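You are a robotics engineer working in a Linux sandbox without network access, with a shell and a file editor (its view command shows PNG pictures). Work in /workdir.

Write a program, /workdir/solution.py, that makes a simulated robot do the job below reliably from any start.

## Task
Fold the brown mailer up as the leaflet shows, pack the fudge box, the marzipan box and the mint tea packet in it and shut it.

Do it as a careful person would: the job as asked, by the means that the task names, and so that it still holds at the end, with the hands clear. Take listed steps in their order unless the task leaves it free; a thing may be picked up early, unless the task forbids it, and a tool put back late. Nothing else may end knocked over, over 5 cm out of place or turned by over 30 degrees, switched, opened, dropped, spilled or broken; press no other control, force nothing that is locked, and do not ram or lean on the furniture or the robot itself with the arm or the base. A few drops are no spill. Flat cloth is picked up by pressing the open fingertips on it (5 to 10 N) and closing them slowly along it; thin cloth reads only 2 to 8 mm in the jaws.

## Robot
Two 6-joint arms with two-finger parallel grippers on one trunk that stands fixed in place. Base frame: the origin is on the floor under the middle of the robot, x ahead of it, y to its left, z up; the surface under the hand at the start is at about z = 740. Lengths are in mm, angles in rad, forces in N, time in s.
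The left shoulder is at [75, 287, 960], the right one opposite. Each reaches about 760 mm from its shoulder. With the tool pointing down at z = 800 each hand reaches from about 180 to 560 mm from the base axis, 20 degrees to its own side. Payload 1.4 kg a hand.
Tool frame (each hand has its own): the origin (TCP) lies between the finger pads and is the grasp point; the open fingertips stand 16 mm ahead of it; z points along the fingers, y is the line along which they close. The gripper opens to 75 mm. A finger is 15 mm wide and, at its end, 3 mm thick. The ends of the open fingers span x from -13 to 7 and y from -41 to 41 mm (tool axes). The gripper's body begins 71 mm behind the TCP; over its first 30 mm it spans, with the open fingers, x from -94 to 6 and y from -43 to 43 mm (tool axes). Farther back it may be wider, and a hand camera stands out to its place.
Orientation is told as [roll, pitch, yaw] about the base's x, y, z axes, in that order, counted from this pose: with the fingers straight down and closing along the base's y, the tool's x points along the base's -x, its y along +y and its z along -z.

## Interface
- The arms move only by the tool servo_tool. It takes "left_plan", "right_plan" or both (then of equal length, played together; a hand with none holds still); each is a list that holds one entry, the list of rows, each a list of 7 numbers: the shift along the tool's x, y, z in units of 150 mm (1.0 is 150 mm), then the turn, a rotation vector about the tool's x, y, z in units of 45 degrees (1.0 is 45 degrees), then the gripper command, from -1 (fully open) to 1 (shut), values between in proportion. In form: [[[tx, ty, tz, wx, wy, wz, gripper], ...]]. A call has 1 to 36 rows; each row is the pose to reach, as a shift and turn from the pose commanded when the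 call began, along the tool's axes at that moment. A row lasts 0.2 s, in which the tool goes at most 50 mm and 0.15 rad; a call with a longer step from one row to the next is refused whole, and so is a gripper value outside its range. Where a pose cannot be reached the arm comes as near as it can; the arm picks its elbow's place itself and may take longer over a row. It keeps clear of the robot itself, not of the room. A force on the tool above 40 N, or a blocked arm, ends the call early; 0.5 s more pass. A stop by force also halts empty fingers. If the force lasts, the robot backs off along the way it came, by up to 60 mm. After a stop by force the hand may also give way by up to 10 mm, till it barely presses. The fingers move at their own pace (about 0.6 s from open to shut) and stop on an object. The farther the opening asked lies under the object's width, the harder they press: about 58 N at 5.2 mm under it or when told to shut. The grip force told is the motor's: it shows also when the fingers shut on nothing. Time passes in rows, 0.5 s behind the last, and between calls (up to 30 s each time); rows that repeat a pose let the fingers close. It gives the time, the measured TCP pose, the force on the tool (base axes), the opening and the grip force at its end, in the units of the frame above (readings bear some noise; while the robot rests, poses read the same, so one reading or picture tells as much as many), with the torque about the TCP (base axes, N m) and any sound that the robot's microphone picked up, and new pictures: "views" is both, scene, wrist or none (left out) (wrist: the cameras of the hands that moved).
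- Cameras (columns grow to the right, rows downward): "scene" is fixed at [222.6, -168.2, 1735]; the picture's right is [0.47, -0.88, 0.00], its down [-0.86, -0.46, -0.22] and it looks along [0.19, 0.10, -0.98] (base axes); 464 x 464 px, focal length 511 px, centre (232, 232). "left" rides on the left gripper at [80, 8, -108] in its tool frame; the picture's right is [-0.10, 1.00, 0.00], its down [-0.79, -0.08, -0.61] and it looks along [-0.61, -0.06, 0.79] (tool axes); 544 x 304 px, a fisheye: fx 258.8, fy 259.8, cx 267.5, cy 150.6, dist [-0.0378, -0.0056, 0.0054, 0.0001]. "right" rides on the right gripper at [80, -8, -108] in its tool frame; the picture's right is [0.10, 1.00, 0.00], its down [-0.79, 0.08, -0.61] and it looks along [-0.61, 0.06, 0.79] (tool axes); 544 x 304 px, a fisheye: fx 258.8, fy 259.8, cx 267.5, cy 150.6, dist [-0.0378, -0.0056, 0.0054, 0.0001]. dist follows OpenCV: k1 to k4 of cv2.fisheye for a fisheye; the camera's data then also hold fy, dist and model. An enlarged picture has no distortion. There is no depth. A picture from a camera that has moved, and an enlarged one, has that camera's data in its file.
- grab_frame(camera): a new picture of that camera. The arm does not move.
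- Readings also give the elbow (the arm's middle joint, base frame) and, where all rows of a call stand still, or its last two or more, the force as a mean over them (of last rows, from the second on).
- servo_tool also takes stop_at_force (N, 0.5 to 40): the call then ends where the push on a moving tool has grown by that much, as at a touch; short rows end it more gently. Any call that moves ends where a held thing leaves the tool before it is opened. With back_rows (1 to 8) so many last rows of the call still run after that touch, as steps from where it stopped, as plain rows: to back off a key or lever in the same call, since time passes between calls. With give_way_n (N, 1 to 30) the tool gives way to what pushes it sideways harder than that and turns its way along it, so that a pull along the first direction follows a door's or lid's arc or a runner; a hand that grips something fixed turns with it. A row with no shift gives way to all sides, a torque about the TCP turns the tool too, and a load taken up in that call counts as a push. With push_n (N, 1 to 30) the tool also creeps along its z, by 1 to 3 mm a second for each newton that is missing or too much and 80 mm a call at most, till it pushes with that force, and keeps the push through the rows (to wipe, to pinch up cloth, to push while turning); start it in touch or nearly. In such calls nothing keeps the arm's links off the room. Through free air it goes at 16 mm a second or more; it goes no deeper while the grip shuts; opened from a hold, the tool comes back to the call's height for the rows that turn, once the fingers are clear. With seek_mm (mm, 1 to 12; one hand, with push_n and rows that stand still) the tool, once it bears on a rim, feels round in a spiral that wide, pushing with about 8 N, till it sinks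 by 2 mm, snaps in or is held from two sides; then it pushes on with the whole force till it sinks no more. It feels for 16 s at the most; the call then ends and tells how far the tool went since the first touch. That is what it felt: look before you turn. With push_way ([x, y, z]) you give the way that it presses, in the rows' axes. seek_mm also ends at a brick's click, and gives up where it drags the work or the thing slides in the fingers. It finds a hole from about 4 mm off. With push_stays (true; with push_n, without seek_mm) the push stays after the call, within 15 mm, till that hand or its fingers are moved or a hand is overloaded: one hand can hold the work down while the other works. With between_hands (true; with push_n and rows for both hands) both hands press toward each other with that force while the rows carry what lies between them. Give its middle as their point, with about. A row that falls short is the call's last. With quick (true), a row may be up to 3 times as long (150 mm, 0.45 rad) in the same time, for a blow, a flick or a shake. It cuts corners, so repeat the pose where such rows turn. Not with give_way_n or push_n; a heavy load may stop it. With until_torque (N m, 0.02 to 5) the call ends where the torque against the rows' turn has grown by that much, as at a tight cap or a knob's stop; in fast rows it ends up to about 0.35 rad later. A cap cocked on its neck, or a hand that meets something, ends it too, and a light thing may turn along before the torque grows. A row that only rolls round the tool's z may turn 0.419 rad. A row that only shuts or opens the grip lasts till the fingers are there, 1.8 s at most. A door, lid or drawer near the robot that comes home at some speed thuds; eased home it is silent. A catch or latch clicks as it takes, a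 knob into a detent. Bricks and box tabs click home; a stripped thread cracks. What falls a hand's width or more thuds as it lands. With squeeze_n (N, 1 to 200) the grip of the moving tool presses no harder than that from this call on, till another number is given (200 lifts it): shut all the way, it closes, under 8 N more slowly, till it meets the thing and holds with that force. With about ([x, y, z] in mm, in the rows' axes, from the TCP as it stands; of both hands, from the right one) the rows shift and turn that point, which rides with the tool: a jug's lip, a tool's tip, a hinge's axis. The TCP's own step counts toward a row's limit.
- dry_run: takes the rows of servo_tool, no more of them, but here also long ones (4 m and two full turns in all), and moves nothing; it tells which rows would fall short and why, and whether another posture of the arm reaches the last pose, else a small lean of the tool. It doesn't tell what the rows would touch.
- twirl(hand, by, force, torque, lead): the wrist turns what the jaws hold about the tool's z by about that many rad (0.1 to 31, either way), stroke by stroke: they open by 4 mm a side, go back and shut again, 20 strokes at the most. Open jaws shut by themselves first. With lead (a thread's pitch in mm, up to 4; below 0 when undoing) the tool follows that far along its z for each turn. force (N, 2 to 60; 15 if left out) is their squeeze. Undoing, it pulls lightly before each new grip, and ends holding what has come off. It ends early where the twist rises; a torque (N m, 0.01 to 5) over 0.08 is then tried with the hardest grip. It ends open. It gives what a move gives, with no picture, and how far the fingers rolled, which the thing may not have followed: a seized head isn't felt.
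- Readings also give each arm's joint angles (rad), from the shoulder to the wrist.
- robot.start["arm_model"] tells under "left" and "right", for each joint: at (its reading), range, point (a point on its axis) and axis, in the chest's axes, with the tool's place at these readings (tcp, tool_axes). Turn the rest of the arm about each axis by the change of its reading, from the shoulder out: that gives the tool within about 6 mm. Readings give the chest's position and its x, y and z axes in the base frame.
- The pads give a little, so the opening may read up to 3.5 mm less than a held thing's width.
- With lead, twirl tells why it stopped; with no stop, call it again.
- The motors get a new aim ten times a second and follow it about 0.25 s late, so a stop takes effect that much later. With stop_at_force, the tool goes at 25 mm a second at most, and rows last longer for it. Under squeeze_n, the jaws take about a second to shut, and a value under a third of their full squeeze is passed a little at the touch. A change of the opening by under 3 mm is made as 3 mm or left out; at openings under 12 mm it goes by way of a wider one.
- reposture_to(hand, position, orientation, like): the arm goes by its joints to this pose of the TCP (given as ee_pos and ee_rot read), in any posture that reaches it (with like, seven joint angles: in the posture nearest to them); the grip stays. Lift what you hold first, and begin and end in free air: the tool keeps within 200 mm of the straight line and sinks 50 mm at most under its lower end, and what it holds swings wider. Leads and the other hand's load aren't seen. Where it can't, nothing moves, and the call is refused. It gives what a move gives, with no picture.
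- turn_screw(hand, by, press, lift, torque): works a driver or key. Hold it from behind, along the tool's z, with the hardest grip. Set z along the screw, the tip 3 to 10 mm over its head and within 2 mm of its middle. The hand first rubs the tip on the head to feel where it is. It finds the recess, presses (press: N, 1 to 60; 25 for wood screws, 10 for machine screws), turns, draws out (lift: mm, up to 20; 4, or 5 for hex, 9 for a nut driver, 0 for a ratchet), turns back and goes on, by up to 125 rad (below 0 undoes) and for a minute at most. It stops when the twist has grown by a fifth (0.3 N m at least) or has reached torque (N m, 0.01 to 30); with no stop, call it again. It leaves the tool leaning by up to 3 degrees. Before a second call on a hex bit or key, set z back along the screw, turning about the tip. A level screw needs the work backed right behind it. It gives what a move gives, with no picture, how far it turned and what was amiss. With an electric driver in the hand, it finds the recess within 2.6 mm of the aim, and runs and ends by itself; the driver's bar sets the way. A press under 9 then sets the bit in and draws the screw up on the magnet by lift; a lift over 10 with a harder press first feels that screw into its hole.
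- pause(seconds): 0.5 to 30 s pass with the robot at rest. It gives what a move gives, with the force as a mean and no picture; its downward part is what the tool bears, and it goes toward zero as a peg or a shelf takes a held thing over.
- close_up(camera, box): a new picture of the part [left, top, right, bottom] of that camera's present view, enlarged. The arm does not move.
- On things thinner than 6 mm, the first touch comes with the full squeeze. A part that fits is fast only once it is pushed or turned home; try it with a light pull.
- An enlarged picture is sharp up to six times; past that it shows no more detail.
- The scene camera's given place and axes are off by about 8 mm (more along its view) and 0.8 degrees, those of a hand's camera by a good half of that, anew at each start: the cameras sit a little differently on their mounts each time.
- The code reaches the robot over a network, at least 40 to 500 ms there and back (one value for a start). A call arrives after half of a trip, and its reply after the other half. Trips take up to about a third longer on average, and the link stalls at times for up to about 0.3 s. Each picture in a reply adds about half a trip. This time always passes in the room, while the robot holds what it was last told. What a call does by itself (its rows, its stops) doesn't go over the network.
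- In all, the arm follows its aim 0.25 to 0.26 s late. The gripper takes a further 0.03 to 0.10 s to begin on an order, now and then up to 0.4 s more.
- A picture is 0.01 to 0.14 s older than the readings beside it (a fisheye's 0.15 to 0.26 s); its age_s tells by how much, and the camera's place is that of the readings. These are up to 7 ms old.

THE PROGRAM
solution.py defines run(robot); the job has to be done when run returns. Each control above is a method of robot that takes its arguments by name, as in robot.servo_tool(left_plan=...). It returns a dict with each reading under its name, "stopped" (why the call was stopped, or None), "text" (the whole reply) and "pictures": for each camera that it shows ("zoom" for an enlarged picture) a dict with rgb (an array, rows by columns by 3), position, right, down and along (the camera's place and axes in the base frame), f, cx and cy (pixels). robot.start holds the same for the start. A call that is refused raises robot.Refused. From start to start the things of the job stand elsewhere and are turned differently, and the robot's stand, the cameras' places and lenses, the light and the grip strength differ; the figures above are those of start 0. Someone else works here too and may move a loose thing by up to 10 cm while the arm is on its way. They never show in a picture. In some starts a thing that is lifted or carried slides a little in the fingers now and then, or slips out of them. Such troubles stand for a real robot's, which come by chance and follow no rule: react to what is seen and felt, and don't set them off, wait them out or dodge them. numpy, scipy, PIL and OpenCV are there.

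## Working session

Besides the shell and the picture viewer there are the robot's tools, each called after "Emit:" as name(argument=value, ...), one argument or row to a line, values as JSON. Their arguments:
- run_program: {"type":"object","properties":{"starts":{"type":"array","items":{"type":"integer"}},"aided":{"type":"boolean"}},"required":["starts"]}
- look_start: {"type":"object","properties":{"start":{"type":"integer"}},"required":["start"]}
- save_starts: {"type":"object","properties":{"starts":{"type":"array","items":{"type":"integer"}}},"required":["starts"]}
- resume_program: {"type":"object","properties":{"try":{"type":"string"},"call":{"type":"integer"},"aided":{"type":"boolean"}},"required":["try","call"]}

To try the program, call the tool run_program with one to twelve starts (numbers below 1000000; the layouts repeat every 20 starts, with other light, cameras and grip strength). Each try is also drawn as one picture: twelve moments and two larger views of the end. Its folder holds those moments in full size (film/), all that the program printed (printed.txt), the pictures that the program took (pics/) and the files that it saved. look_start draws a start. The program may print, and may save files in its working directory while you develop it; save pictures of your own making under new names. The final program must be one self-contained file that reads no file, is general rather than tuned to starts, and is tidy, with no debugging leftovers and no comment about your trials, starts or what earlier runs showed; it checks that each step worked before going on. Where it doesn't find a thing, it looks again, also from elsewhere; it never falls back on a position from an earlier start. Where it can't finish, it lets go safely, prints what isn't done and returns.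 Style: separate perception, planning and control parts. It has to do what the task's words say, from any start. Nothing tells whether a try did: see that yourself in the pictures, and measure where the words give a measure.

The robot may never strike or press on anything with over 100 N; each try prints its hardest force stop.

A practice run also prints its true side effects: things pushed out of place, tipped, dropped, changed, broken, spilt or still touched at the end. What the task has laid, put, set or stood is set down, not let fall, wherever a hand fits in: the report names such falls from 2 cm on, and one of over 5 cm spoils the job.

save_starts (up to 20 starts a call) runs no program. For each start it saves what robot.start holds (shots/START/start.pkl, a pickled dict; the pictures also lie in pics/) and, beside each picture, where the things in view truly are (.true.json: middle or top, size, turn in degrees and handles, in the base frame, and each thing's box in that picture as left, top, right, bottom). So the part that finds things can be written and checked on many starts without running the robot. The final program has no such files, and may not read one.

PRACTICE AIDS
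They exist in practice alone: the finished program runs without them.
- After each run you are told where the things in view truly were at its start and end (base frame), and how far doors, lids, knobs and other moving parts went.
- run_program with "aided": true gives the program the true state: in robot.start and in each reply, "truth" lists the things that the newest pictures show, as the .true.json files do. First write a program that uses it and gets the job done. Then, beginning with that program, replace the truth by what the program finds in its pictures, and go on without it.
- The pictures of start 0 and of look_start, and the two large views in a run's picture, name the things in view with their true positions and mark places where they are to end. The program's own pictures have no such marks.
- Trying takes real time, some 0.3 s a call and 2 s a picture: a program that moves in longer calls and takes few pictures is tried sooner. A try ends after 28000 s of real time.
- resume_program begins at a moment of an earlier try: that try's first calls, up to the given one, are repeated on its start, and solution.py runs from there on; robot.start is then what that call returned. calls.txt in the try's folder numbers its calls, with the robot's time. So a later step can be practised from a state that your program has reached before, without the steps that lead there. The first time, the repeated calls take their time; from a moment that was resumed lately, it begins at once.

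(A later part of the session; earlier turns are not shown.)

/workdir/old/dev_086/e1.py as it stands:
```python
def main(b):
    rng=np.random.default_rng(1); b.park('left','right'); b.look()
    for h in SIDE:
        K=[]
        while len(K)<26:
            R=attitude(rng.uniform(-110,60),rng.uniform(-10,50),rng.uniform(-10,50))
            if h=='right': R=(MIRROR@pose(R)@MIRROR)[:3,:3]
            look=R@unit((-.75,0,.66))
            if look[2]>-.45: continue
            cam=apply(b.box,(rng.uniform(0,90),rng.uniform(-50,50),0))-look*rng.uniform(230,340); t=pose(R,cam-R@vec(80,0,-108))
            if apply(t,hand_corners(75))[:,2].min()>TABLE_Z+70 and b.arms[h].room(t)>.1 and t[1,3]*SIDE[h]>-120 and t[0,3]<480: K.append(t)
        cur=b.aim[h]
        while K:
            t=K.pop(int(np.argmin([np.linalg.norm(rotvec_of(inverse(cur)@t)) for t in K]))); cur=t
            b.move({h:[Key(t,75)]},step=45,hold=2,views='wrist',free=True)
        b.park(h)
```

```bash
cd /workdir; ls; wc -l src/*.py dev/*.py; cat dev/e1.py; cat mk.sh final.sh; cat sm lg
```

```text
data
dev
final.sh
lg
mk.sh
old
pics
runs
shots
sm
solution.py
src
start0
tmp
    97 src/a_geometry.py
    72 src/b_mailer.py
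    92 src/c_arm.py
   301 src/d_vision.py
   292 src/e_sight.py
   394 src/f_plan.py
   103 src/g_control.py
   198 src/h_job.py
   557 src/i_steps.py
    11 dev/e1.py
   123 dev/exp.py
    40 dev/lib.py
    13 dev/mkdata.py
    13 dev/replay.py
    23 dev/vlib.py
  2329 total
FIX=False; WATCH=(4,5)+tuple(range(8,15))
def fine(j,stage,least=3):
    go=j.go_both
    def g(plans,**k):
        h=max(plans,key=lambda h:len(plans[h])); keys=plans[h]
        if j.stage in stage and len(keys)>=least and not k.get('free'):
            for q in keys: go({**plans,h:[q]},**{**k,'hold':k.get('hold',1) if q is keys[-1] else 0}); log('    want',apply(q.t,TIP).round())
            return
        return go(plans,**k)
    j.go_both=g
def main(j,first): fine(j,[14]); steps(j,14)
cat src/*.py dev/exp.py dev/e1.py > solution.py
cat src/*.py > solution.py
#!/bin/bash
# compact summary: per stage number of surveys and the last result; all !! lines
for d in $(ls -d /workdir/runs/${1:-$(ls /workdir/runs | tail -1 | cut -c1-3)}*); do /workdir/lg ${d##*/} 130 s | python3 -c "
import sys,re
o=[]
for l in sys.stdin:
    l=l.rstrip()
    if l.startswith('=='): o.append('\n['+l.split()[1]+']')
    elif l.startswith('S@'):
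        w=l.split(); o.append(w[0][1:]+('' if w[1]=='n2' else w[1])+('' if float(w[2][2:])>.85 else w[2])+' '+' '.join(x.split('~')[0] for x in w[3:] if '=' in x or ':' in x))
    elif l.startswith(('fetch','CAL',' ','resume','<')): continue
    elif l.startswith('END'): o.append('\n'+l[:40])
    elif l.startswith('!!'): o.append('\n  '+re.sub(r'stopped in|the force on the tool passed its|\(the read.*','',l)[:110]+'\n  ')
    else: o.append(l[:60])
t=' '.join(o); t=re.sub(r'\n(\[\d+\])',r' \1',t); print(re.sub(' +',' ',t))
"; done
#!/bin/bash
# lg RUN [width] [s]   s = summary lines only
for d in $(ls -d /workdir/runs/${1:-$(ls /workdir/runs | tail -1 | cut -c1-3)}*); do echo "--- ${d##*/}"; python3 - $d ${2:-150} "$3" <<'Q'
import sys,re
d=sys.argv[1]; t=open(d+'/log.txt').read()
calls={}
try:
    for l in open(d+'/calls.txt'):
        w=l.split()
        if len(w)>3 and w[0].isdigit(): calls.setdefault(w[1],w[0])
except Exception: pass
t=re.sub(r' +',' ',t).replace('[ ','[').replace(' ]',']').replace('. ',' ').replace('.]',']').replace('-0 ','0 ').replace('-0]','0]')
c=''; on=True; rng=re.match(r'(\d+)-(\d+)',sys.argv[3])
for l in t.split('\n'):
    m=re.match(r'#(\d+\.\d) ',l)
    if l.startswith('== ') and rng: on=int(rng[1])<=int(l.split()[1])<=int(rng[2])
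    if m:
        c=calls[min(calls,key=lambda k:abs(float(k)-float(m[1])))] if calls else m[1]
        l=c+l[m.end()-1:]
    if l.startswith('SURVEY'): l='S@'+c+l[6:]
    if sys.argv[3]=='s' and (m or l.startswith(' glance')): continue
    if l.strip() and on: print(l[:int(sys.argv[2])].rstrip())
Q
done
```

```bash
cd /workdir; cat src/i_steps.py | head -420
```

```text
# ---------------------------------------------------------------- control: the job's steps

ROLLED = {"back ear": 90, "front ear": 90, "outer": 90, "top": 84, "inner": 96}


def each(crease, *angles, **others):
    """Outcomes that differ in one crease's angle."""
    return [{crease: angle, **others} for angle in angles]


class Job(Bench):
    """The steps of the job. Each is attempted, checked by sight and attempted again if need be."""

    def __init__(self, robot):
        super().__init__(robot)
        self.packed = {}

    def attempt(self, what, action):
        try:
            action()
        except Hindered as trouble:
            print(f"{what}: {trouble}")
            self.get_clear(*SIDE)

    def achieve(self, what, done, action, outcomes=lambda: [{}], measure=(), tries=5):
        for _ in range(tries):
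            if done():
                return
            self.attempt(what, self.square_up if self.has_strayed() else action)
            self.survey(outcomes(), measure)
        if not done():
            raise Unfinished(what)

    def lies_at(self, goal, slack=15.0):
        off = inverse(goal) @ self.frame
        return np.hypot(*off[:2, 3]) < slack and abs(yaw_of(off)) < slack / 3

    def toward(self, hand, x=None, y=None):
        """The motion, in a hand's planning axes, that brings the mailer square to a place."""
        here = self.frame[:3, 3]
        motion = inverse(self.frame) @ on_table(here[0] if x is None else x, here[1] if y is None else y, 0)
        return motion if hand == "left" else MIRROR @ motion @ MIRROR

    def shifted(self, hand, motion):
        motion = motion if hand == "left" else MIRROR @ motion @ MIRROR
        self.frame = self.frame @ motion
        self.home = None if self.home is None else self.frame
        self.sight.adopt(self.sight.belief.assuming(box=self.sight.belief.box @ motion, slide=4))

    def has_front(self):
        return self.angles["front"] > 60

    def has_strayed(self):
        return self.home is not None and not self.lies_at(self.home, 36) and max(self.angles["lid"], self.angles["base"]) < 15

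    def square_up(self):
        if not self.has_front():
            return self.slide_blank(self.home)
        self.shift_tray(np.clip(self.frame[1, 3], *WORK_Y) if self.locked else self.home[1, 3])

    def shift_tray(self, y):
        hand = self.near_hand()
        self.hold_front_wall(hand, self.angles["front"], 3, y)
        self.let_go(hand)

    # -- room to work

    def make_room(self):
        self.find_items(ITEMS)
        self.sight.ground.add([footprint(*item) for item in self.sight.items.items()])
        goal = work_place(self.frame, self.sight.items, self.sight.ground)
        for name in ITEMS:
            self.put_aside(name, goal)
        self.achieve("sliding the blank square", lambda: self.lies_at(goal), lambda: self.slide_blank(goal))
        self.home = goal

    def slide_blank(self, goal):
        press, plans = 8, {}
        self.go_both({hand: [slide_key(120), slide_key(10)] for hand in SIDE}, free=True)
        for hand in SIDE:
            self.bear_down(hand, slide_key(0, press))
            plans[hand] = drag_keys(*(frame @ slide_key(3).on_side(hand).t for frame in (self.frame, goal)), press)
        self.move(plans, step=10, push_n=press)
        self.shifted("left", inverse(self.frame) @ goal)
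        self.go_both({hand: [slide_key(8), slide_key(70)] for hand in SIDE}, free=True)

    # -- ears, back wall and front wall

    def fold_back_ear(self, hand):
        ear = f"{hand} back ear"
        self.achieve(f"folding the {ear}", lambda: self.angles[ear] > 76, lambda: self.work_back_ear(hand),
                     lambda: each(ear, 0, 12, 25, 45, 65, 85), [ear], tries=7)

    def pin(self, hand, place):
        self.approach(hand, press_key(place, 120).off(v=30), press_key(place, 60))
        self.go(hand, press_key(place, 10), press_key(place, 3, 3), step=12)
        self.bear_down(hand, press_key(place, 0, 22))

    def unpin(self, hand, place):
        self.go(hand, press_key(place, 5), press_key(place, 50).off(v=10), free=True)

    def work_back_ear(self, hand):
        angle = self.angles[f"{hand} back ear"]
        self.pin(OTHER[hand], (75, 60))
        if angle < 11:
            self.lift_back_ear(hand)
        else:
            self.sweep_back_ear(hand, angle)
        self.unpin(OTHER[hand], (75, 60))

    def lift_back_ear(self, hand):
        keys = ear_lift()
        start = keys[0]

        def beside(v, z, force):
            return Key(start.off(v=v, z=z).t, start.width, force, start.at)

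        def contact():
            return apply(self.tool(hand) @ inverse(start.t), start.at) - start.at

        self.approach(hand, start.off(v=30, z=120), start.off(v=10, z=50))
        self.go(hand, start.off(v=10, z=10), step=20)
        self.go(hand, beside(10, -1, -4 * UP), step=5)
        table = contact()[2] + 0.12 * (self.control.force(hand)[2] - 3)
        self.go(hand, beside(3, table, -5 * UP), beside(0, table, (0, -11, -7)), step=6)
        keys = [key.moved(shift(0, contact()[1], table)) for key in keys]
        self.go(hand, *keys, step=10, hold=10)
        self.go(hand, keys[-3].off(v=8), keys[-3].off(v=35, z=10), keys[-3].off(v=45, z=70), step=15, free=True)

    def sweep_back_ear(self, hand, angle):
        keys = ear_sweep(angle, 148)
        self.approach(hand, keys[0].off(v=40, z=120), keys[0].off(v=22, z=45))
        self.go(hand, keys[0].off(v=20), keys[0], step=8)
        self.go(hand, *keys[1:], step=10, hold=25)
        self.go(hand, keys[-3], keys[-4].off(v=18), keys[-4].off(v=45, z=70), free=True)

    def fold_back_wall(self, lowest=35):
        """Raises the back wall so far that the lid's weight does not tip the mailer."""
        def done():
            return self.angles["back"] > lowest and (self.angles["base"] < 12 or not self.has_front())

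        def outcomes():
            return each("back", 0, 20, 32, 45, base=0, lid=0) + [{"back": a, "base": a, "lid": 0} for a in (15, 28, 42)]

        self.achieve("raising the back wall", done, self.raise_back_wall, outcomes, ["back"])

    def take_back_ear(self, hand, u, spin):
        self.grasp(hand, ear_grip(named(hand, self.angles), u, spin), back=50)
        return carried(self.tool(hand), BACK_EAR, named(hand, self.angles))

    def raise_back_wall(self):
        """One hand holds the base down while the other turns, pulls and at last presses the wall up by its ear."""
        holder, wall = self.near_hand(), self.angles["back"]
        hand, spin = OTHER[holder], min(wall + np.interp(abs(self.frame[1, 3]), (60, 120), (12, 7)), 44)
        if self.has_front():
            self.hold_front_wall(holder, self.angles["front"], 22)
        else:
            self.pin(holder, (0, 42))
        self.sight.adopt(self.sight.belief.assuming({"base": 0}, 1))
        grip = self.take_back_ear(hand, 83, spin)
        turning = [(wall + 15, 0, 4), (spin + 24, 3, 7), (spin + 35, 7, 7)]
        self.go(hand, *(back_wall_key(grip, *row, 90) for row in turning), step=6, hold=2)
        self.check_hold(hand)
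        pressing = [(44, 13, 33), (54, 11, 30), (64, 7, 30), (74, 3, 30), (84, 1, 29)]
        self.go(hand, *(back_wall_key(grip, angle, 18, pull, spin + lean) for angle, pull, lean in pressing if angle > spin + 35),
                step=3, hold=8, squeeze_n=26, push_n=19)
        self.control.pause(5)
        held = Key(self.tool(hand), 0, -3 * UP)
        back = 0.36 * wall_at(grip, held.t) + 6
        self.go(hand, *(held.moved(turn(Y, part * back, (BASE_U, 0, CARD / 2))) for part in (0.5, 1)), step=8)
        if not self.has_front():
            self.unpin(holder, (0, 42))
        self.let_go(hand)
        if self.has_front():
            self.let_go(holder)

    def fold_front_wall(self):
        def outcomes():
            back, ears = self.angles["back"], {f"{side} front ear": -3 for side in SIDE}
            return (each("front", 0, 30, 55, 70, 83, base=0, back=back - 3, **ears) + each("front", 0, 20, 83, base=back)
                    + [{"front": 83, "base": 18, "back": 18}])

        self.achieve("folding the front wall", lambda: self.angles["front"] > 78, self.work_front_wall, outcomes,
                     ["front", "base"], tries=7)

    def work_front_wall(self):
        hand, tilt, wall, back = self.near_hand(), self.angles["base"], self.angles["front"], self.angles["back"]
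        if tilt + wall < 30:
            self.approach(hand, lid_down_key(back, 30).off(u=-20, z=60), lid_down_key(back, 25))
            self.go(hand, *(lid_down_key(angle) for angle in np.linspace(back, 6, 4)), step=10)
            self.go(hand, lid_down_key(6).off(z=130), free=True)
            return
        self.grasp(hand, tipped_front_grip(tilt, wall), back=44)
        self.shifted(hand, self.toward(hand, OVERFOLD_X))
        raising = [(tilt, 40, 0.3), (0.6 * tilt, 62, 0.45), (3 + 0.1 * tilt, 86, 0.55), (2, 100, 0.6)]
        self.go(hand, *(front_wall_key(*row) for row in raising if row[1] > wall), step=15)
        self.check_hold(hand)
        self.go(hand, front_wall_key(2, 118, 0.7), front_wall_key(0, 130, 0.75), front_wall_key(0, 144, 0.85), hold=28)
        self.check_hold(hand)
        self.go(hand, front_wall_key(1, 120, 0.5))
        self.shifted(hand, self.toward(hand, WORK_X))
        self.go(hand, front_wall_key(2, 105, 0.3), front_wall_key(1, 86, 0))
        self.let_go(hand)

    def hold_front_wall(self, hand, wall, press, y=None):
        """Grips the front wall, sets the mailer square and bears down on it."""
        self.grasp(hand, front_grip(self.angles["base"], self.angles["front"], 36, 31, 28, 28))
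        t = carried(self.tool(hand), "front", self.angles)({"front": wall})
        self.shifted(hand, self.toward(hand, WORK_X, y))
        self.sight.adopt(self.sight.belief.assuming({"base": 0}))
        self.go(hand, Key(t, 0).off(z=3), step=15)
        self.bear_down(hand, Key(t, 0, -press * UP, (-BASE_U, 31, 0)))
        self.check_hold(hand)

    def fold_front_ear(self, hand):
        ear = f"{hand} front ear"
        self.achieve(f"folding the {ear}", lambda: self.angles[ear] > 76, lambda: self.sweep_front_ear(hand),
                     lambda: each(ear, 0, 30, 55, 70, 85), [ear])

    def sweep_front_ear(self, hand):
        keys = front_ear_sweep(self.angles[f"{hand} front ear"], 136)
        self.hold_front_wall(OTHER[hand], 85, 22)
        self.approach(hand, keys[0].off(back=130, width=OPEN), keys[0].off(back=70, width=OPEN))
        self.go(hand, keys[0].off(back=60, width=OPEN), keys[0].off(back=60), keys[0], step=20)
        self.go(hand, *keys[1:], step=12, hold=25)
        self.check_hold(OTHER[hand])
        clear = front_ear_sweep(60, 146)[0]
        self.go(hand, keys[-2], front_ear_sweep(100, 146)[0], clear, clear.off(v=30, z=70), step=15, free=True)
        self.let_go(OTHER[hand])

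    # -- side walls

    def is_rolled(self, side):
        return self.angles[f"{side} outer"] > 80 and self.angles[f"{side} top"] + self.angles[f"{side} inner"] > 165

    def side_outcomes(self, side):
        rolled = {"back": 90, "front": 89, **{f"left {part}": angle for part, angle in ROLLED.items()}}
        sprung = [{"left outer": outer, "left top": top, "left inner": inner}
                  for outer, top, inner in ((0, 0, 0), (20, 5, 5), (45, 10, 5), (45, 45, 25), (48, 50, 50))]
        return [named(side, outcome) for outcome in [rolled] + sprung]

    def roll_side(self, side):
        clicks = self.control.clicks
        self.achieve(f"rolling the {side} wall", lambda: self.is_rolled(side), lambda: self.roll(side),
                     lambda: self.side_outcomes(side), [f"{side} outer"], tries=6)
        self.lock({f"{side} {part}": angle for part, angle in ROLLED.items()})
        if self.is_rolled(OTHER[side]):
            self.lock({"base": 0, "front": 89.5, "back": 90})
        for _ in range(2):
            if self.control.clicks < clicks + 2:
                self.attempt(f"pressing the {side} wall home", lambda: (self.clamp(side), self.press_home(side)))
                self.survey()

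    def hold_back_wall(self, hand):
        """Grips a back ear and holds the back wall upright; returns the holder, and the key that eases the wall back."""
        wall = self.angles["back"]
        grip, limit = self.take_back_ear(hand, 94, min(wall - self.angles["base"], 44)), min(wall, 44) + 40

        def key(angle, press, pull, limit=limit):
            return back_wall_key(grip, angle, press, pull, limit).moved(shift(3 * UP))

        rows = [(wall + 3, 5, 1), (60, 10, 3), (72, 13, 5), (limit, 15, 6)]
        self.go(hand, *(key(*row) for row in rows if row[0] > wall), step=6)
        self.check_hold(hand)
        self.go(hand, key(90, 20, 8), step=5, hold=8, squeeze_n=26, push_n=20)
        self.go(hand, key(90, 20, 8), hold=3, squeeze_n=200)
        self.check_hold(hand)
        return Holder(key(87, 0, 0, limit - 4).t, (BASE_U, 85, 0), 20, 0.75), key(72, 3, 0, limit - 15)

    def clamp(self, hand):
        """Grips a rolled wall."""
        key = clamp_key(width=40)
        self.approach(hand, key.off(z=140), key.off(z=70))
        self.go(hand, key, step=15)
        self.go(hand, key.off(width=0), hold=4, squeeze_n=200)
        self.check_hold(hand)

    def squeeze_wall(self, hand):
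        """Shuts the jaws till the inner wall lies against the outer one; lifts a little if its tabs catch on the base."""
        for lift in (0, 4, 8, 4):
            keys = [key.moved(shift(lift * UP)) for key in (clamp_key(20, push=5), clamp_key(push=3))]
            self.go(hand, *keys, hold=6, squeeze_n=200)
            if self.control.width(hand) < ROLLED_WIDTH:
                return
        raise Hindered("the inner wall does not come upright")

    def press_home(self, hand):
        """With the jaws lightly round a rolled wall, the palm presses on it till its two tabs click."""
        clicks = self.control.clicks
        self.go(hand, clamp_key(), hold=3, squeeze_n=12)
        beyond = 0
        for depth in range(1, 19):
            self.go(hand, clamp_key(press=min(3 * depth, 24)).moved(shift(-depth * UP)))
            beyond += self.control.clicks > clicks + 1
            if beyond > 3 or np.linalg.norm(self.control.force(hand)) > 33:
                break
        self.go(hand, clamp_key(), hold=3, squeeze_n=200)
        self.let_go(hand, 30, 90)

    def roll(self, hand):
        holder, sweep, clicks = OTHER[hand], roll_sweep(), self.control.clicks
        self.fold_back_wall(29)
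        if self.is_rolled(holder):
            self.clamp(holder)
            holding, easing = Holder(self.tool(holder), (10, 85, 0), 18, 0), None
        else:
            holding, easing = self.hold_back_wall(holder)
        try:
            self.go(hand, sweep[0].off(v=45, z=100), sweep[0].off(v=33), step=40, free=True)
            self.go(holder, holding.key(tilt=9))
            self.go(hand, sweep[0], step=12)
            self.go(holder, holding.key(push=4, prop=0.9))
            self.check_hold(holder)
            self.go(hand, *sweep[1:], step=12)
            self.check_hold(holder)
            self.go(hand, *roll_over(), step=10)
            self.squeeze_wall(hand)
            self.press_home(hand)
        except Hindered as trouble:
            print(f"rolling the {hand} wall: {trouble}")
            self.get_clear(hand)
        if easing and self.control.clicks == clicks:
            self.go(holder, easing, step=8)
        self.let_go(holder, 30, 90)

    # -- the items

    def find_items(self, names):
        """Looks about for items that have not been seen."""
        for lookout in ITEM_LOOKOUTS:
            missing = [name for name in names if name not in self.sight.items]
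            if missing:
                self.sight.spot_items(self.shots_from(lookout), missing)
        if not self.resting:
            self.rest(*SIDE)
        for name in set(names) - set(self.sight.items):
            raise Unfinished(f"the {name} was not found")

    def place_of(self, name):
        self.find_items([name])
        return self.sight.items[name]

    def fetch(self, name, hand, carriage):
        """Takes an item after a close look at it and brings it along its route."""
        seen, expected = self.sight.items, carriage.route[0]
        if OTHER[hand] not in self.resting:
            self.rest(OTHER[hand])
        del seen[name]
        above = Key(expected @ carriage.grip, OPEN)
        self.move({hand: [above.off(z=170), above.off(z=60, back=25)]}, step=45, hold=2, free=True, views="wrist")
        if not self.sight.spot_items(self.shots([hand]), [name]) or distance(seen[name], expected) > 20:
            raise Hindered("it is not where it was")
        place = seen.pop(name)
        place = place @ turn(UP, 180 * (abs(yaw_of(inverse(expected) @ place)) > 90))
        key = Key(place @ carriage.grip, min(OPEN, ITEMS[name][1] + 26))
        self.move({hand: [key.off(z=45)]})
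        if not self.lower(hand, key.off(z=2)):
            seen[name] = place
            raise Hindered("the fingers do not get down beside it")
        self.move({hand: [key.off(z=2, width=0)]}, hold=5, squeeze_n=10)
        route = [Key(t @ carriage.grip, 0) for t in carriage.route[2:]]
        if not (self.carry(name, hand, [key.off(z=CARRY_Z, width=0)], step=15) and self.carry(name, hand, route)):
            self.put_down(name, hand)
            raise Hindered("it was held up on its way")

    def check_item(self, name, hand):
        if abs(self.control.width(hand) - ITEMS[name][1]) > 6:
            raise Hindered("it is not in the hand")

    def carry(self, name, hand, keys, **options):
        """Leads a held item through keys; tells whether it got to the end."""
        arrived = self.control.move({hand: keys}, through_slips=False, **options)
        self.check_item(name, hand)
        return arrived

    def lower(self, hand, *keys):
        """Goes down gently till a touch; tells whether the hand got about as low as the last key."""
        self.control.move({hand: keys}, step=10, through_slips=False, stop_at_force=18)
        return self.control.tool(hand)[2, 3] < keys[-1].t[2, 3] + 6

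    def put_down(self, name, hand):
        """Sets a held item on the table below it and lets go."""
        here = Key(self.control.tool(hand), 0)
        self.lower(hand, here.off(z=TABLE_Z + 5 - apply(here.t, TIP)[2]))
        self.check_item(name, hand)
        opened = Key(self.control.tool(hand), ITEMS[name][1] + 16)
        self.move({hand: [opened, opened, opened.off(z=90, width=OPEN)]}, free=True)

    def best_move(self, name, box, areas, obstacles):
        """The hand and the carriage that bring an item to the handiest free place; None if there is no such place."""
        place = self.place_of(name)
        hand, spots = hand_beside(box, place), free_spots(name, self.sight.items, self.sight.ground, box, areas)
        carriages = [best_carriage(self.control.arms[hand], place, spot, obstacles, FETCHING_PITCHES)
                     for spot in spots[:3] + spots[3::8]]
        return (hand, max(carriages, key=lambda way: way.feasible or way.merit)) if spots else None

    def set_down(self, name, hand, carriage):
        self.fetch(name, hand, carriage)
        self.put_down(name, hand)
        self.sight.items[name] = shift(-CARRY_Z * UP) @ carriage.route[-1]

    def put_aside(self, name, goal):
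        """Moves an item that is in the way, or that the upright lid would screen."""
        def move():
            place, areas = self.place_of(name), work_areas(self.frame, goal)
            screened = place[0, 3] > WORK_X and not packing_carriage(self.control.arms, place, on_table(WORK_X, goal[1, 3], 0))[1].feasible
            return (screened or in_the_way(name, place, areas)) and self.best_move(name, goal, areas, np.zeros((0, 3)))

        self.achieve(f"putting the {name} aside", lambda: not move(), lambda: self.set_down(name, *move()))

    def pack(self, name):
        """Packs an item; if the hand has no room for that, first moves the item or the tray."""
        arms, place = self.control.arms, self.place_of(name)
        hand, carriage = packing_carriage(arms, place, self.frame)
        if not carriage.feasible:
            move, y = self.best_move(name, self.frame, [], apply(self.frame, TRAY_RIM)), handier_y(arms, place, self.frame)
            if y is not None and not (move and move[1].feasible):
                return self.shift_tray(y)
```

```bash
cd /workdir; sed -n 420,560p src/i_steps.py; cat src/h_job.py
```

```text
                return self.shift_tray(y)
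            if move and move[1].merit > carriage.merit:
                return self.set_down(name, *move)
        self.fetch(name, hand, carriage)
        self.lay_in(name, hand, carriage.grip)

    def lay_in(self, name, hand, grip):
        """Lifts a held item over the side wall and lays it in a free slot; if it is held up, takes it out again."""
        side, (v, floor) = SIDE[hand], free_slot(name, self.packed.values())
        roll = 8 * np.sign(v) * (abs(v) > 20)

        def over(u, v, z, roll=0):
            return Key(self.frame @ shift(u, v, CARD + z) @ turn(X, roll) @ grip, 0)

        way_in = [over(GATE_U, side * 160, CARRY_Z), over(-22, side * 155, 76), over(-15, v, 76), over(0, v, 68)]
        end = over(2, v, floor + 3 + abs(roll) * 0.35, roll)
        arrived = self.carry(name, hand, way_in) and self.lower(hand, over(2, v, 35, roll), end)
        self.check_item(name, hand)
        if not arrived:
            here = Key(self.control.tool(hand), 0)
            way_out = [over(-22, side * 160, 84), over(GATE_U, side * GATE_V, 84), over(GATE_U, side * GATE_V, CARRY_Z)]
            self.carry(name, hand, [here.off(z=way_out[0].t[2, 3] - here.t[2, 3])] + way_out)
            self.put_down(name, hand)
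            raise Hindered("it does not go in")
        end = end.off(width=ITEMS[name][1] + 6)
        self.move({hand: [end]}, hold=2)
        self.move({hand: [end.off(back=50), end.off(back=110)]}, free=True)

    def is_packed(self, name):
        """Looks into the tray for an item that is not known to lie elsewhere."""
        if name not in self.packed and name not in self.sight.items:
            hand = self.near_hand()
            self.go(hand, TRAY_LOOKOUT, step=45, hold=2, free=True, views="wrist")
            span = self.sight.span_in_tray(name, self.shots([hand])[0])
            self.packed.update({name: span} if span else {})
            self.rest(hand)
        return name in self.packed

    def pack_items(self):
        for name in sorted(SLOTS, key=lambda item: not packing_carriage(self.control.arms, self.place_of(item), self.frame)[1].feasible):
            self.achieve(f"packing the {name}", lambda: self.is_packed(name), lambda: self.pack(name), tries=7)

    # -- flap, wings and lid

    def fold_flap(self):
        self.achieve("folding the tuck flap", lambda: self.angles["flap"] > 45, self.bend_flap,
                     lambda: [{"lid": 0, "flap": flap} for flap in (0, 30, 55)], ["flap", "lid"])

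    def bend_flap(self):
        hand, holder = "left", "right"
        self.hold_front_wall(holder, self.angles["front"], 18, 30)
        self.grasp(hand, flap_grip(self.angles["lid"], self.angles["flap"], 40), back=50)
        self.go(hand, flap_grip(-8, 30, 0, 0.3, 4), flap_grip(-18, 70, 0, 0.4, 6), flap_grip(-30, 100, 0, 0.5, 7), hold=25)
        self.go(hand, flap_grip(-10, 75, 0, 0.2, 1), flap_grip(12, 54, 0, 0, -2))
        self.let_go(hand)
        self.let_go(holder)

    def fold_wing(self, hand):
        wing = f"{hand} wing"
        self.achieve(f"folding the {wing}", lambda: self.angles[wing] > 93, lambda: self.sweep_wing(hand),
                     lambda: each(wing, 0, 35, 60, 80, 100), [wing])

    def sweep_wing(self, hand):
        self.hold_front_wall(OTHER[hand], self.angles["front"], 18, 30 * SIDE[hand])
        keys = wing_sweep(self.angles["lid"], self.angles[f"{hand} wing"])
        self.go(hand, keys[0].off(v=60, z=130), keys[0].off(v=40), keys[0], free=True)
        self.go(hand, *keys[1:], step=12, hold=25)
        opened = wing_key(self.angles["lid"], 100, 56)
        self.go(hand, keys[-3], opened, opened.off(v=50, z=10), free=True)
        self.let_go(OTHER[hand])

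    def is_shut(self):
        """Looks from low beside the mailer, where even a slightly raised lid stands out."""
        if self.angles["lid"] > 76:
            self.go("left", LID_LOOKOUT, step=40, hold=2, free=True, views="wrist")
            self.sight.refine(self.shots(["left"]), self.sight.belief.knowing({"flap": 89}).assuming({"lid": 91}, 4, slide=2))
            self.rest("left")
        return self.angles["lid"] > 84

    def shut_lid(self):
        def outcomes():
            return [{"lid": lid, "flap": flap} for lid, flap in ((0, 55), (15, 58), (30, 60), (50, 64), (70, 100), (90, 88))]

        self.achieve("shutting the lid", self.is_shut, self.tuck, outcomes, ["lid"])

    def tuck(self):
        hand, stop, lid, flap = "left", "right", self.angles["lid"], self.angles["flap"]
        if lid < 64:
            above = tuck_key(lid, flap, gap=16)
            self.approach(hand, above.off(z=60), above)
            lid = self.angles["lid"]
            rows = [(lid, flap + 5)] + [row for row in ((14, flap + 12), (30, flap + 16), (45, flap + 22)) if row[0] > lid + 2]
            self.go(hand, *(tuck_key(*row) for row in rows), step=10)
            self.go(stop, backstop_key(40).off(v=120, z=120), backstop_key(25).off(z=60), backstop_key(10), free=True)
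            self.go(stop, backstop_key(2), step=6)
            keys = [pinch_key(*row) for row in ((48, 90, 2), (50, 102, 4), (54, 110, 5), (63, 111, 5), (72, 108, 4))]
            keys += [lid_key(73, 6, 20, 56, 2), lid_key(75, 6, 10, 66), lid_key(78, 7, 4)]
            self.go_both({hand: keys, stop: [backstop_key(0, 2)]}, step=6)
            self.go(stop, backstop_key(15), backstop_key(25).off(z=70))
            self.rest(stop)
        else:
            self.approach(hand, lid_key(lid, 0).off(z=90), lid_key(lid, 0).off(z=40))
        self.go(hand, lid_key(82, 9, 0), lid_key(90, 10), step=5)
        self.go(hand, lid_key(90, 20), step=5, hold=25)
        self.go(hand, lid_key(88, 0), lid_key(88, 0).off(z=60), step=6, free=True)

    def withdraw(self, refusal):
        try:
            self.get_clear(*SIDE)
            self.rest(*SIDE)
        except (Hindered, refusal) as trouble:
            print(f"The hands could not be drawn back: {trouble}")

    def steps(self):
        return [("find the blank", self.calibrate), ("make room", self.make_room),
                ("fold the left back ear", lambda: self.fold_back_ear("left")),
                ("fold the right back ear", lambda: self.fold_back_ear("right")),
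                ("raise the back wall", self.fold_back_wall), ("raise the front wall", self.fold_front_wall),
                ("fold the left front ear", lambda: self.fold_front_ear("left")),
                ("fold the right front ear", lambda: self.fold_front_ear("right")),
                ("roll the first side wall", lambda: self.roll_side(self.near_hand())),
                ("roll the second side wall", lambda: self.roll_side("right" if self.is_rolled("left") else "left")),
                ("pack the items", self.pack_items), ("fold the tuck flap", self.fold_flap),
                ("fold the right wing", lambda: self.fold_wing("right")),
                ("fold the left wing", lambda: self.fold_wing("left")), ("shut the lid", self.shut_lid)]


def run(robot):
    job = Job(robot)
    steps = job.steps()
    for index, (_, step) in enumerate(steps):
        try:
            step()
        except (Unfinished, Hindered, robot.Refused) as trouble:
            print(f"Giving up ({trouble}). Not done: " + ", ".join(what for what, _ in steps[index:]))
            job.withdraw(robot.Refused)
            return
    print("The mailer is folded, packed and shut.")


# ---------------------------------------------------------------- control: hands and eyes at the mailer

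HOLDS_CARD, ROLLED_WIDTH = 1.0, 11.5


class Hindered(Exception):
    """An attempt has to be broken off; it may be made again."""


class Unfinished(Exception):
    """A step cannot be done."""


def named(side, angles):
    """Crease angles planned for the left side under their names for a side, and the other way round."""
    if side == "left":
        return dict(angles)
    return {re.sub("left|right", lambda word: OTHER[word[0]], name): angle for name, angle in angles.items()}


class Bench:
    """Moves the hands in the mailer's axes and looks at the mailer."""

    def __init__(self, robot):
        self.control = Control(robot)
        self.sight = Sight(self.control.errors)
        self.frame, self.home = on_table(WORK_X, 0, 0), None
        self.resting, self.locked = set(), set()

    @property
    def angles(self):
        return self.sight.belief.angles

    def near_hand(self):
        return "left" if self.frame[1, 3] > 0 else "right"

    def tool(self, hand):
        """The tool's pose in the mailer's axes, as the left hand would have it."""
        t = inverse(self.frame) @ self.control.tool(hand)
        return t if hand == "left" else MIRROR @ t @ MIRROR

    def move(self, plans, **options):
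        """Leads the hands through keys in the base's axes."""
        self.resting -= set(plans)
        if not self.control.move(plans, **options):
            raise Hindered(self.control.reading["stopped"] or "a pose is out of reach")

    def go_both(self, plans, **options):
        self.move({hand: [key.on_side(hand).moved(self.frame) for key in keys] for hand, keys in plans.items()}, **options)

    def go(self, hand, *keys, **options):
        self.go_both({hand: keys}, **options)

    def approach(self, hand, *keys):
        """Goes through free air to the last key and checks from there that the mailer lies as expected."""
        self.go(hand, *keys, step=40, hold=2, free=True, views="wrist")
        self.glance([hand])

    def grasp(self, hand, key, back=55):
        """Takes the card that a key's open jaws surround, coming along the fingers."""
        self.approach(hand, key.off(back=back, z=65), key.off(back=back))
        self.go(hand, key, step=15)
        self.go(hand, key.off(width=0), hold=4, squeeze_n=200)
        self.check_hold(hand)

    def bear_down(self, hand, key):
        """Nears a pressing key from just above it and then feels for its force."""
        eased = key.moved(shift(3 * UP))
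        self.go(hand, eased, step=5)
        self.go(hand, eased, hold=4, push_n=-key.force[2])

    def check_hold(self, hand):
        if self.control.width(hand) < HOLDS_CARD:
            raise Hindered(f"the {hand} hand holds no card")

    def let_go(self, hand, width=34, back=70):
        key = Key(self.tool(hand), self.control.opening[hand])
        self.go(hand, key, key.off(width=width), key.off(width=width), key.off(back=back, width=width), free=True, squeeze_n=200)

    def in_reach(self, hand, lookout):
        """A lookout in the base's axes: square to the robot and not too far out, however the mailer lies."""
        return lookout.on_side(hand).moved(on_table(*np.clip(self.frame[:2, 3], (330, -90), (370, 130)), 0))

    def rest(self, *hands, views="none"):
        """Takes the hands up and out to where they overlook the mailer; one after the other if need be."""
        def go_out(movers):
            plans = {}
            for hand in movers:
                here = Key(self.tool(hand), self.control.opening[hand])
                lifted = here.off(v=25, z=np.clip(150 - here.t[2, 3], 0, None)).on_side(hand).moved(self.frame)
                plans[hand] = [lifted, self.in_reach(hand, REST)][hand in self.resting:]
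            self.move(plans, step=45, hold=2, free=True, views=views, squeeze_n=200)
            self.resting |= set(movers)

        try:
            go_out(hands)
        except Hindered:
            for hand in sorted(hands, key=lambda hand: -self.tool(hand)[2, 3]):
                self.disentangle(hand)
                go_out([hand])

    def disentangle(self, hand):
        """Brings a hand that is stuck at the trunk or at the other arm up and upright, by whichever way is open."""
        for way in ((30, 0), (0, 40), (60, 40), (-40, 40), (0, 0)):
            here = self.control.tool(hand)
            upright = blend(here, pose(self.in_reach(hand, REST).t[:3, :3], here[:3, 3]), 0.4)
            rise = np.clip(TABLE_Z + 200 - here[2, 3], 0, 60)
            if self.control.move({hand: [Key(shift(way[0], way[1] * SIDE[hand], rise) @ upright, self.control.opening[hand])]}):
                return

    def get_clear(self, *hands):
        """Lets go of whatever the hands touch and draws them back."""
        for hand in sorted(set(hands) - self.resting):
            self.control.resync(hand)
            try:
                self.let_go(hand, min(OPEN, self.control.width(hand) + 24))
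            except Hindered:
                pass

    def shots(self, hands):
        return [self.sight.shot(hand, self.control.picture(hand), self.control.measured(hand)) for hand in hands]

    def shots_from(self, lookout):
        """Pictures of both hands from a lookout, or from as near to it as they get."""
        self.resting = set()
        self.control.move({hand: [self.in_reach(hand, lookout)] for hand in SIDE}, step=45, hold=2, free=True, views="wrist")
        return self.shots(SIDE)

    def follow_belief(self):
        box = self.sight.belief.box
        self.frame = shift(box[:3, 3]) @ turn(UP, yaw_of(box))

    def glance(self, hands, slide=3.0):
        prior = self.sight.belief.assuming(self.folded_creases(), 2, slide=slide)
        fit = self.sight.refine(self.shots(hands), prior)
        if fit.against > 12 and fit.share < 0.45:
            raise Hindered("the mailer is not where it was")
        self.follow_belief()

    def folded_creases(self):
        return {name: angle for name, angle in self.angles.items() if abs(angle) > 5 and name not in self.locked}

    def lock(self, angles):
        self.locked |= set(angles)
        self.sight.adopt(self.sight.belief.knowing(angles))

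    def survey(self, outcomes=({},), measure=(), slide=8.0):
        """Finds out which outcome came about and where the mailer is; looks from elsewhere while that is unclear."""
        self.rest(*SIDE, views="wrist")
        shots = self.shots(SIDE)
        before = self.sight.belief.assuming(self.folded_creases(), 3, slide=slide)
        priors = [before.assuming(outcome) for outcome in outcomes]
        for lookout in [None] + OTHER_LOOKOUTS:
            shots += self.shots_from(lookout) if lookout else []
            best, *rivals = self.sight.ranked(shots, priors)
            rivals = [rival for rival in rivals if any(abs(rival.angles[name] - best.angles[name]) > 8 for name in measure)]
            if (best.share > GOOD_SHARE and all(best.doubt(name) < 3.5 for name in measure)
                    and all(rival.score < best.score - 6 for rival in rivals)):
                break
        if not self.resting:
            self.rest(*SIDE)
        if best.share < 0.55:
            raise Unfinished("the mailer cannot be made out")
        self.sight.adopt(best)
        self.follow_belief()

    def calibrate(self):
        """Finds the blank, and learns from views of it how the hands and their cameras truly lie."""
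        control, sight, seen = self.control, self.sight, []

        def note():
            for hand in SIDE:
                seen.append((hand, control.picture(hand), control.measured(hand)))
                sight.learn_camera(*seen[-1], control.width(hand))
            return [sight.shot(*view) for view in seen[-2:]]

        for lookout in [None, REST] + OTHER_LOOKOUTS:
            if lookout:
                self.shots_from(lookout)
            if sight.find_blank(note()):
                break
        else:
            raise Unfinished("the blank was not found")
        self.follow_belief()
        for lookout in [REST] + CALIBRATION_LOOKOUTS:
            self.shots_from(lookout)
            note()
        self.resting = set(SIDE)
        shots = [sight.shot(*view) for view in seen]
        sight.adopt(Belief.at_start(sight.belief.box).assuming(slide=10))
        for pair in zip(shots[::2], shots[1::2]):
            if sight.refine(pair, sight.belief).share <= GOOD_SHARE:
                sight.refine(pair, sight.belief.searched(pair))
        self.follow_belief()
        sight.map_ground(shots)
        sight.spot_items(shots, ITEMS)
```

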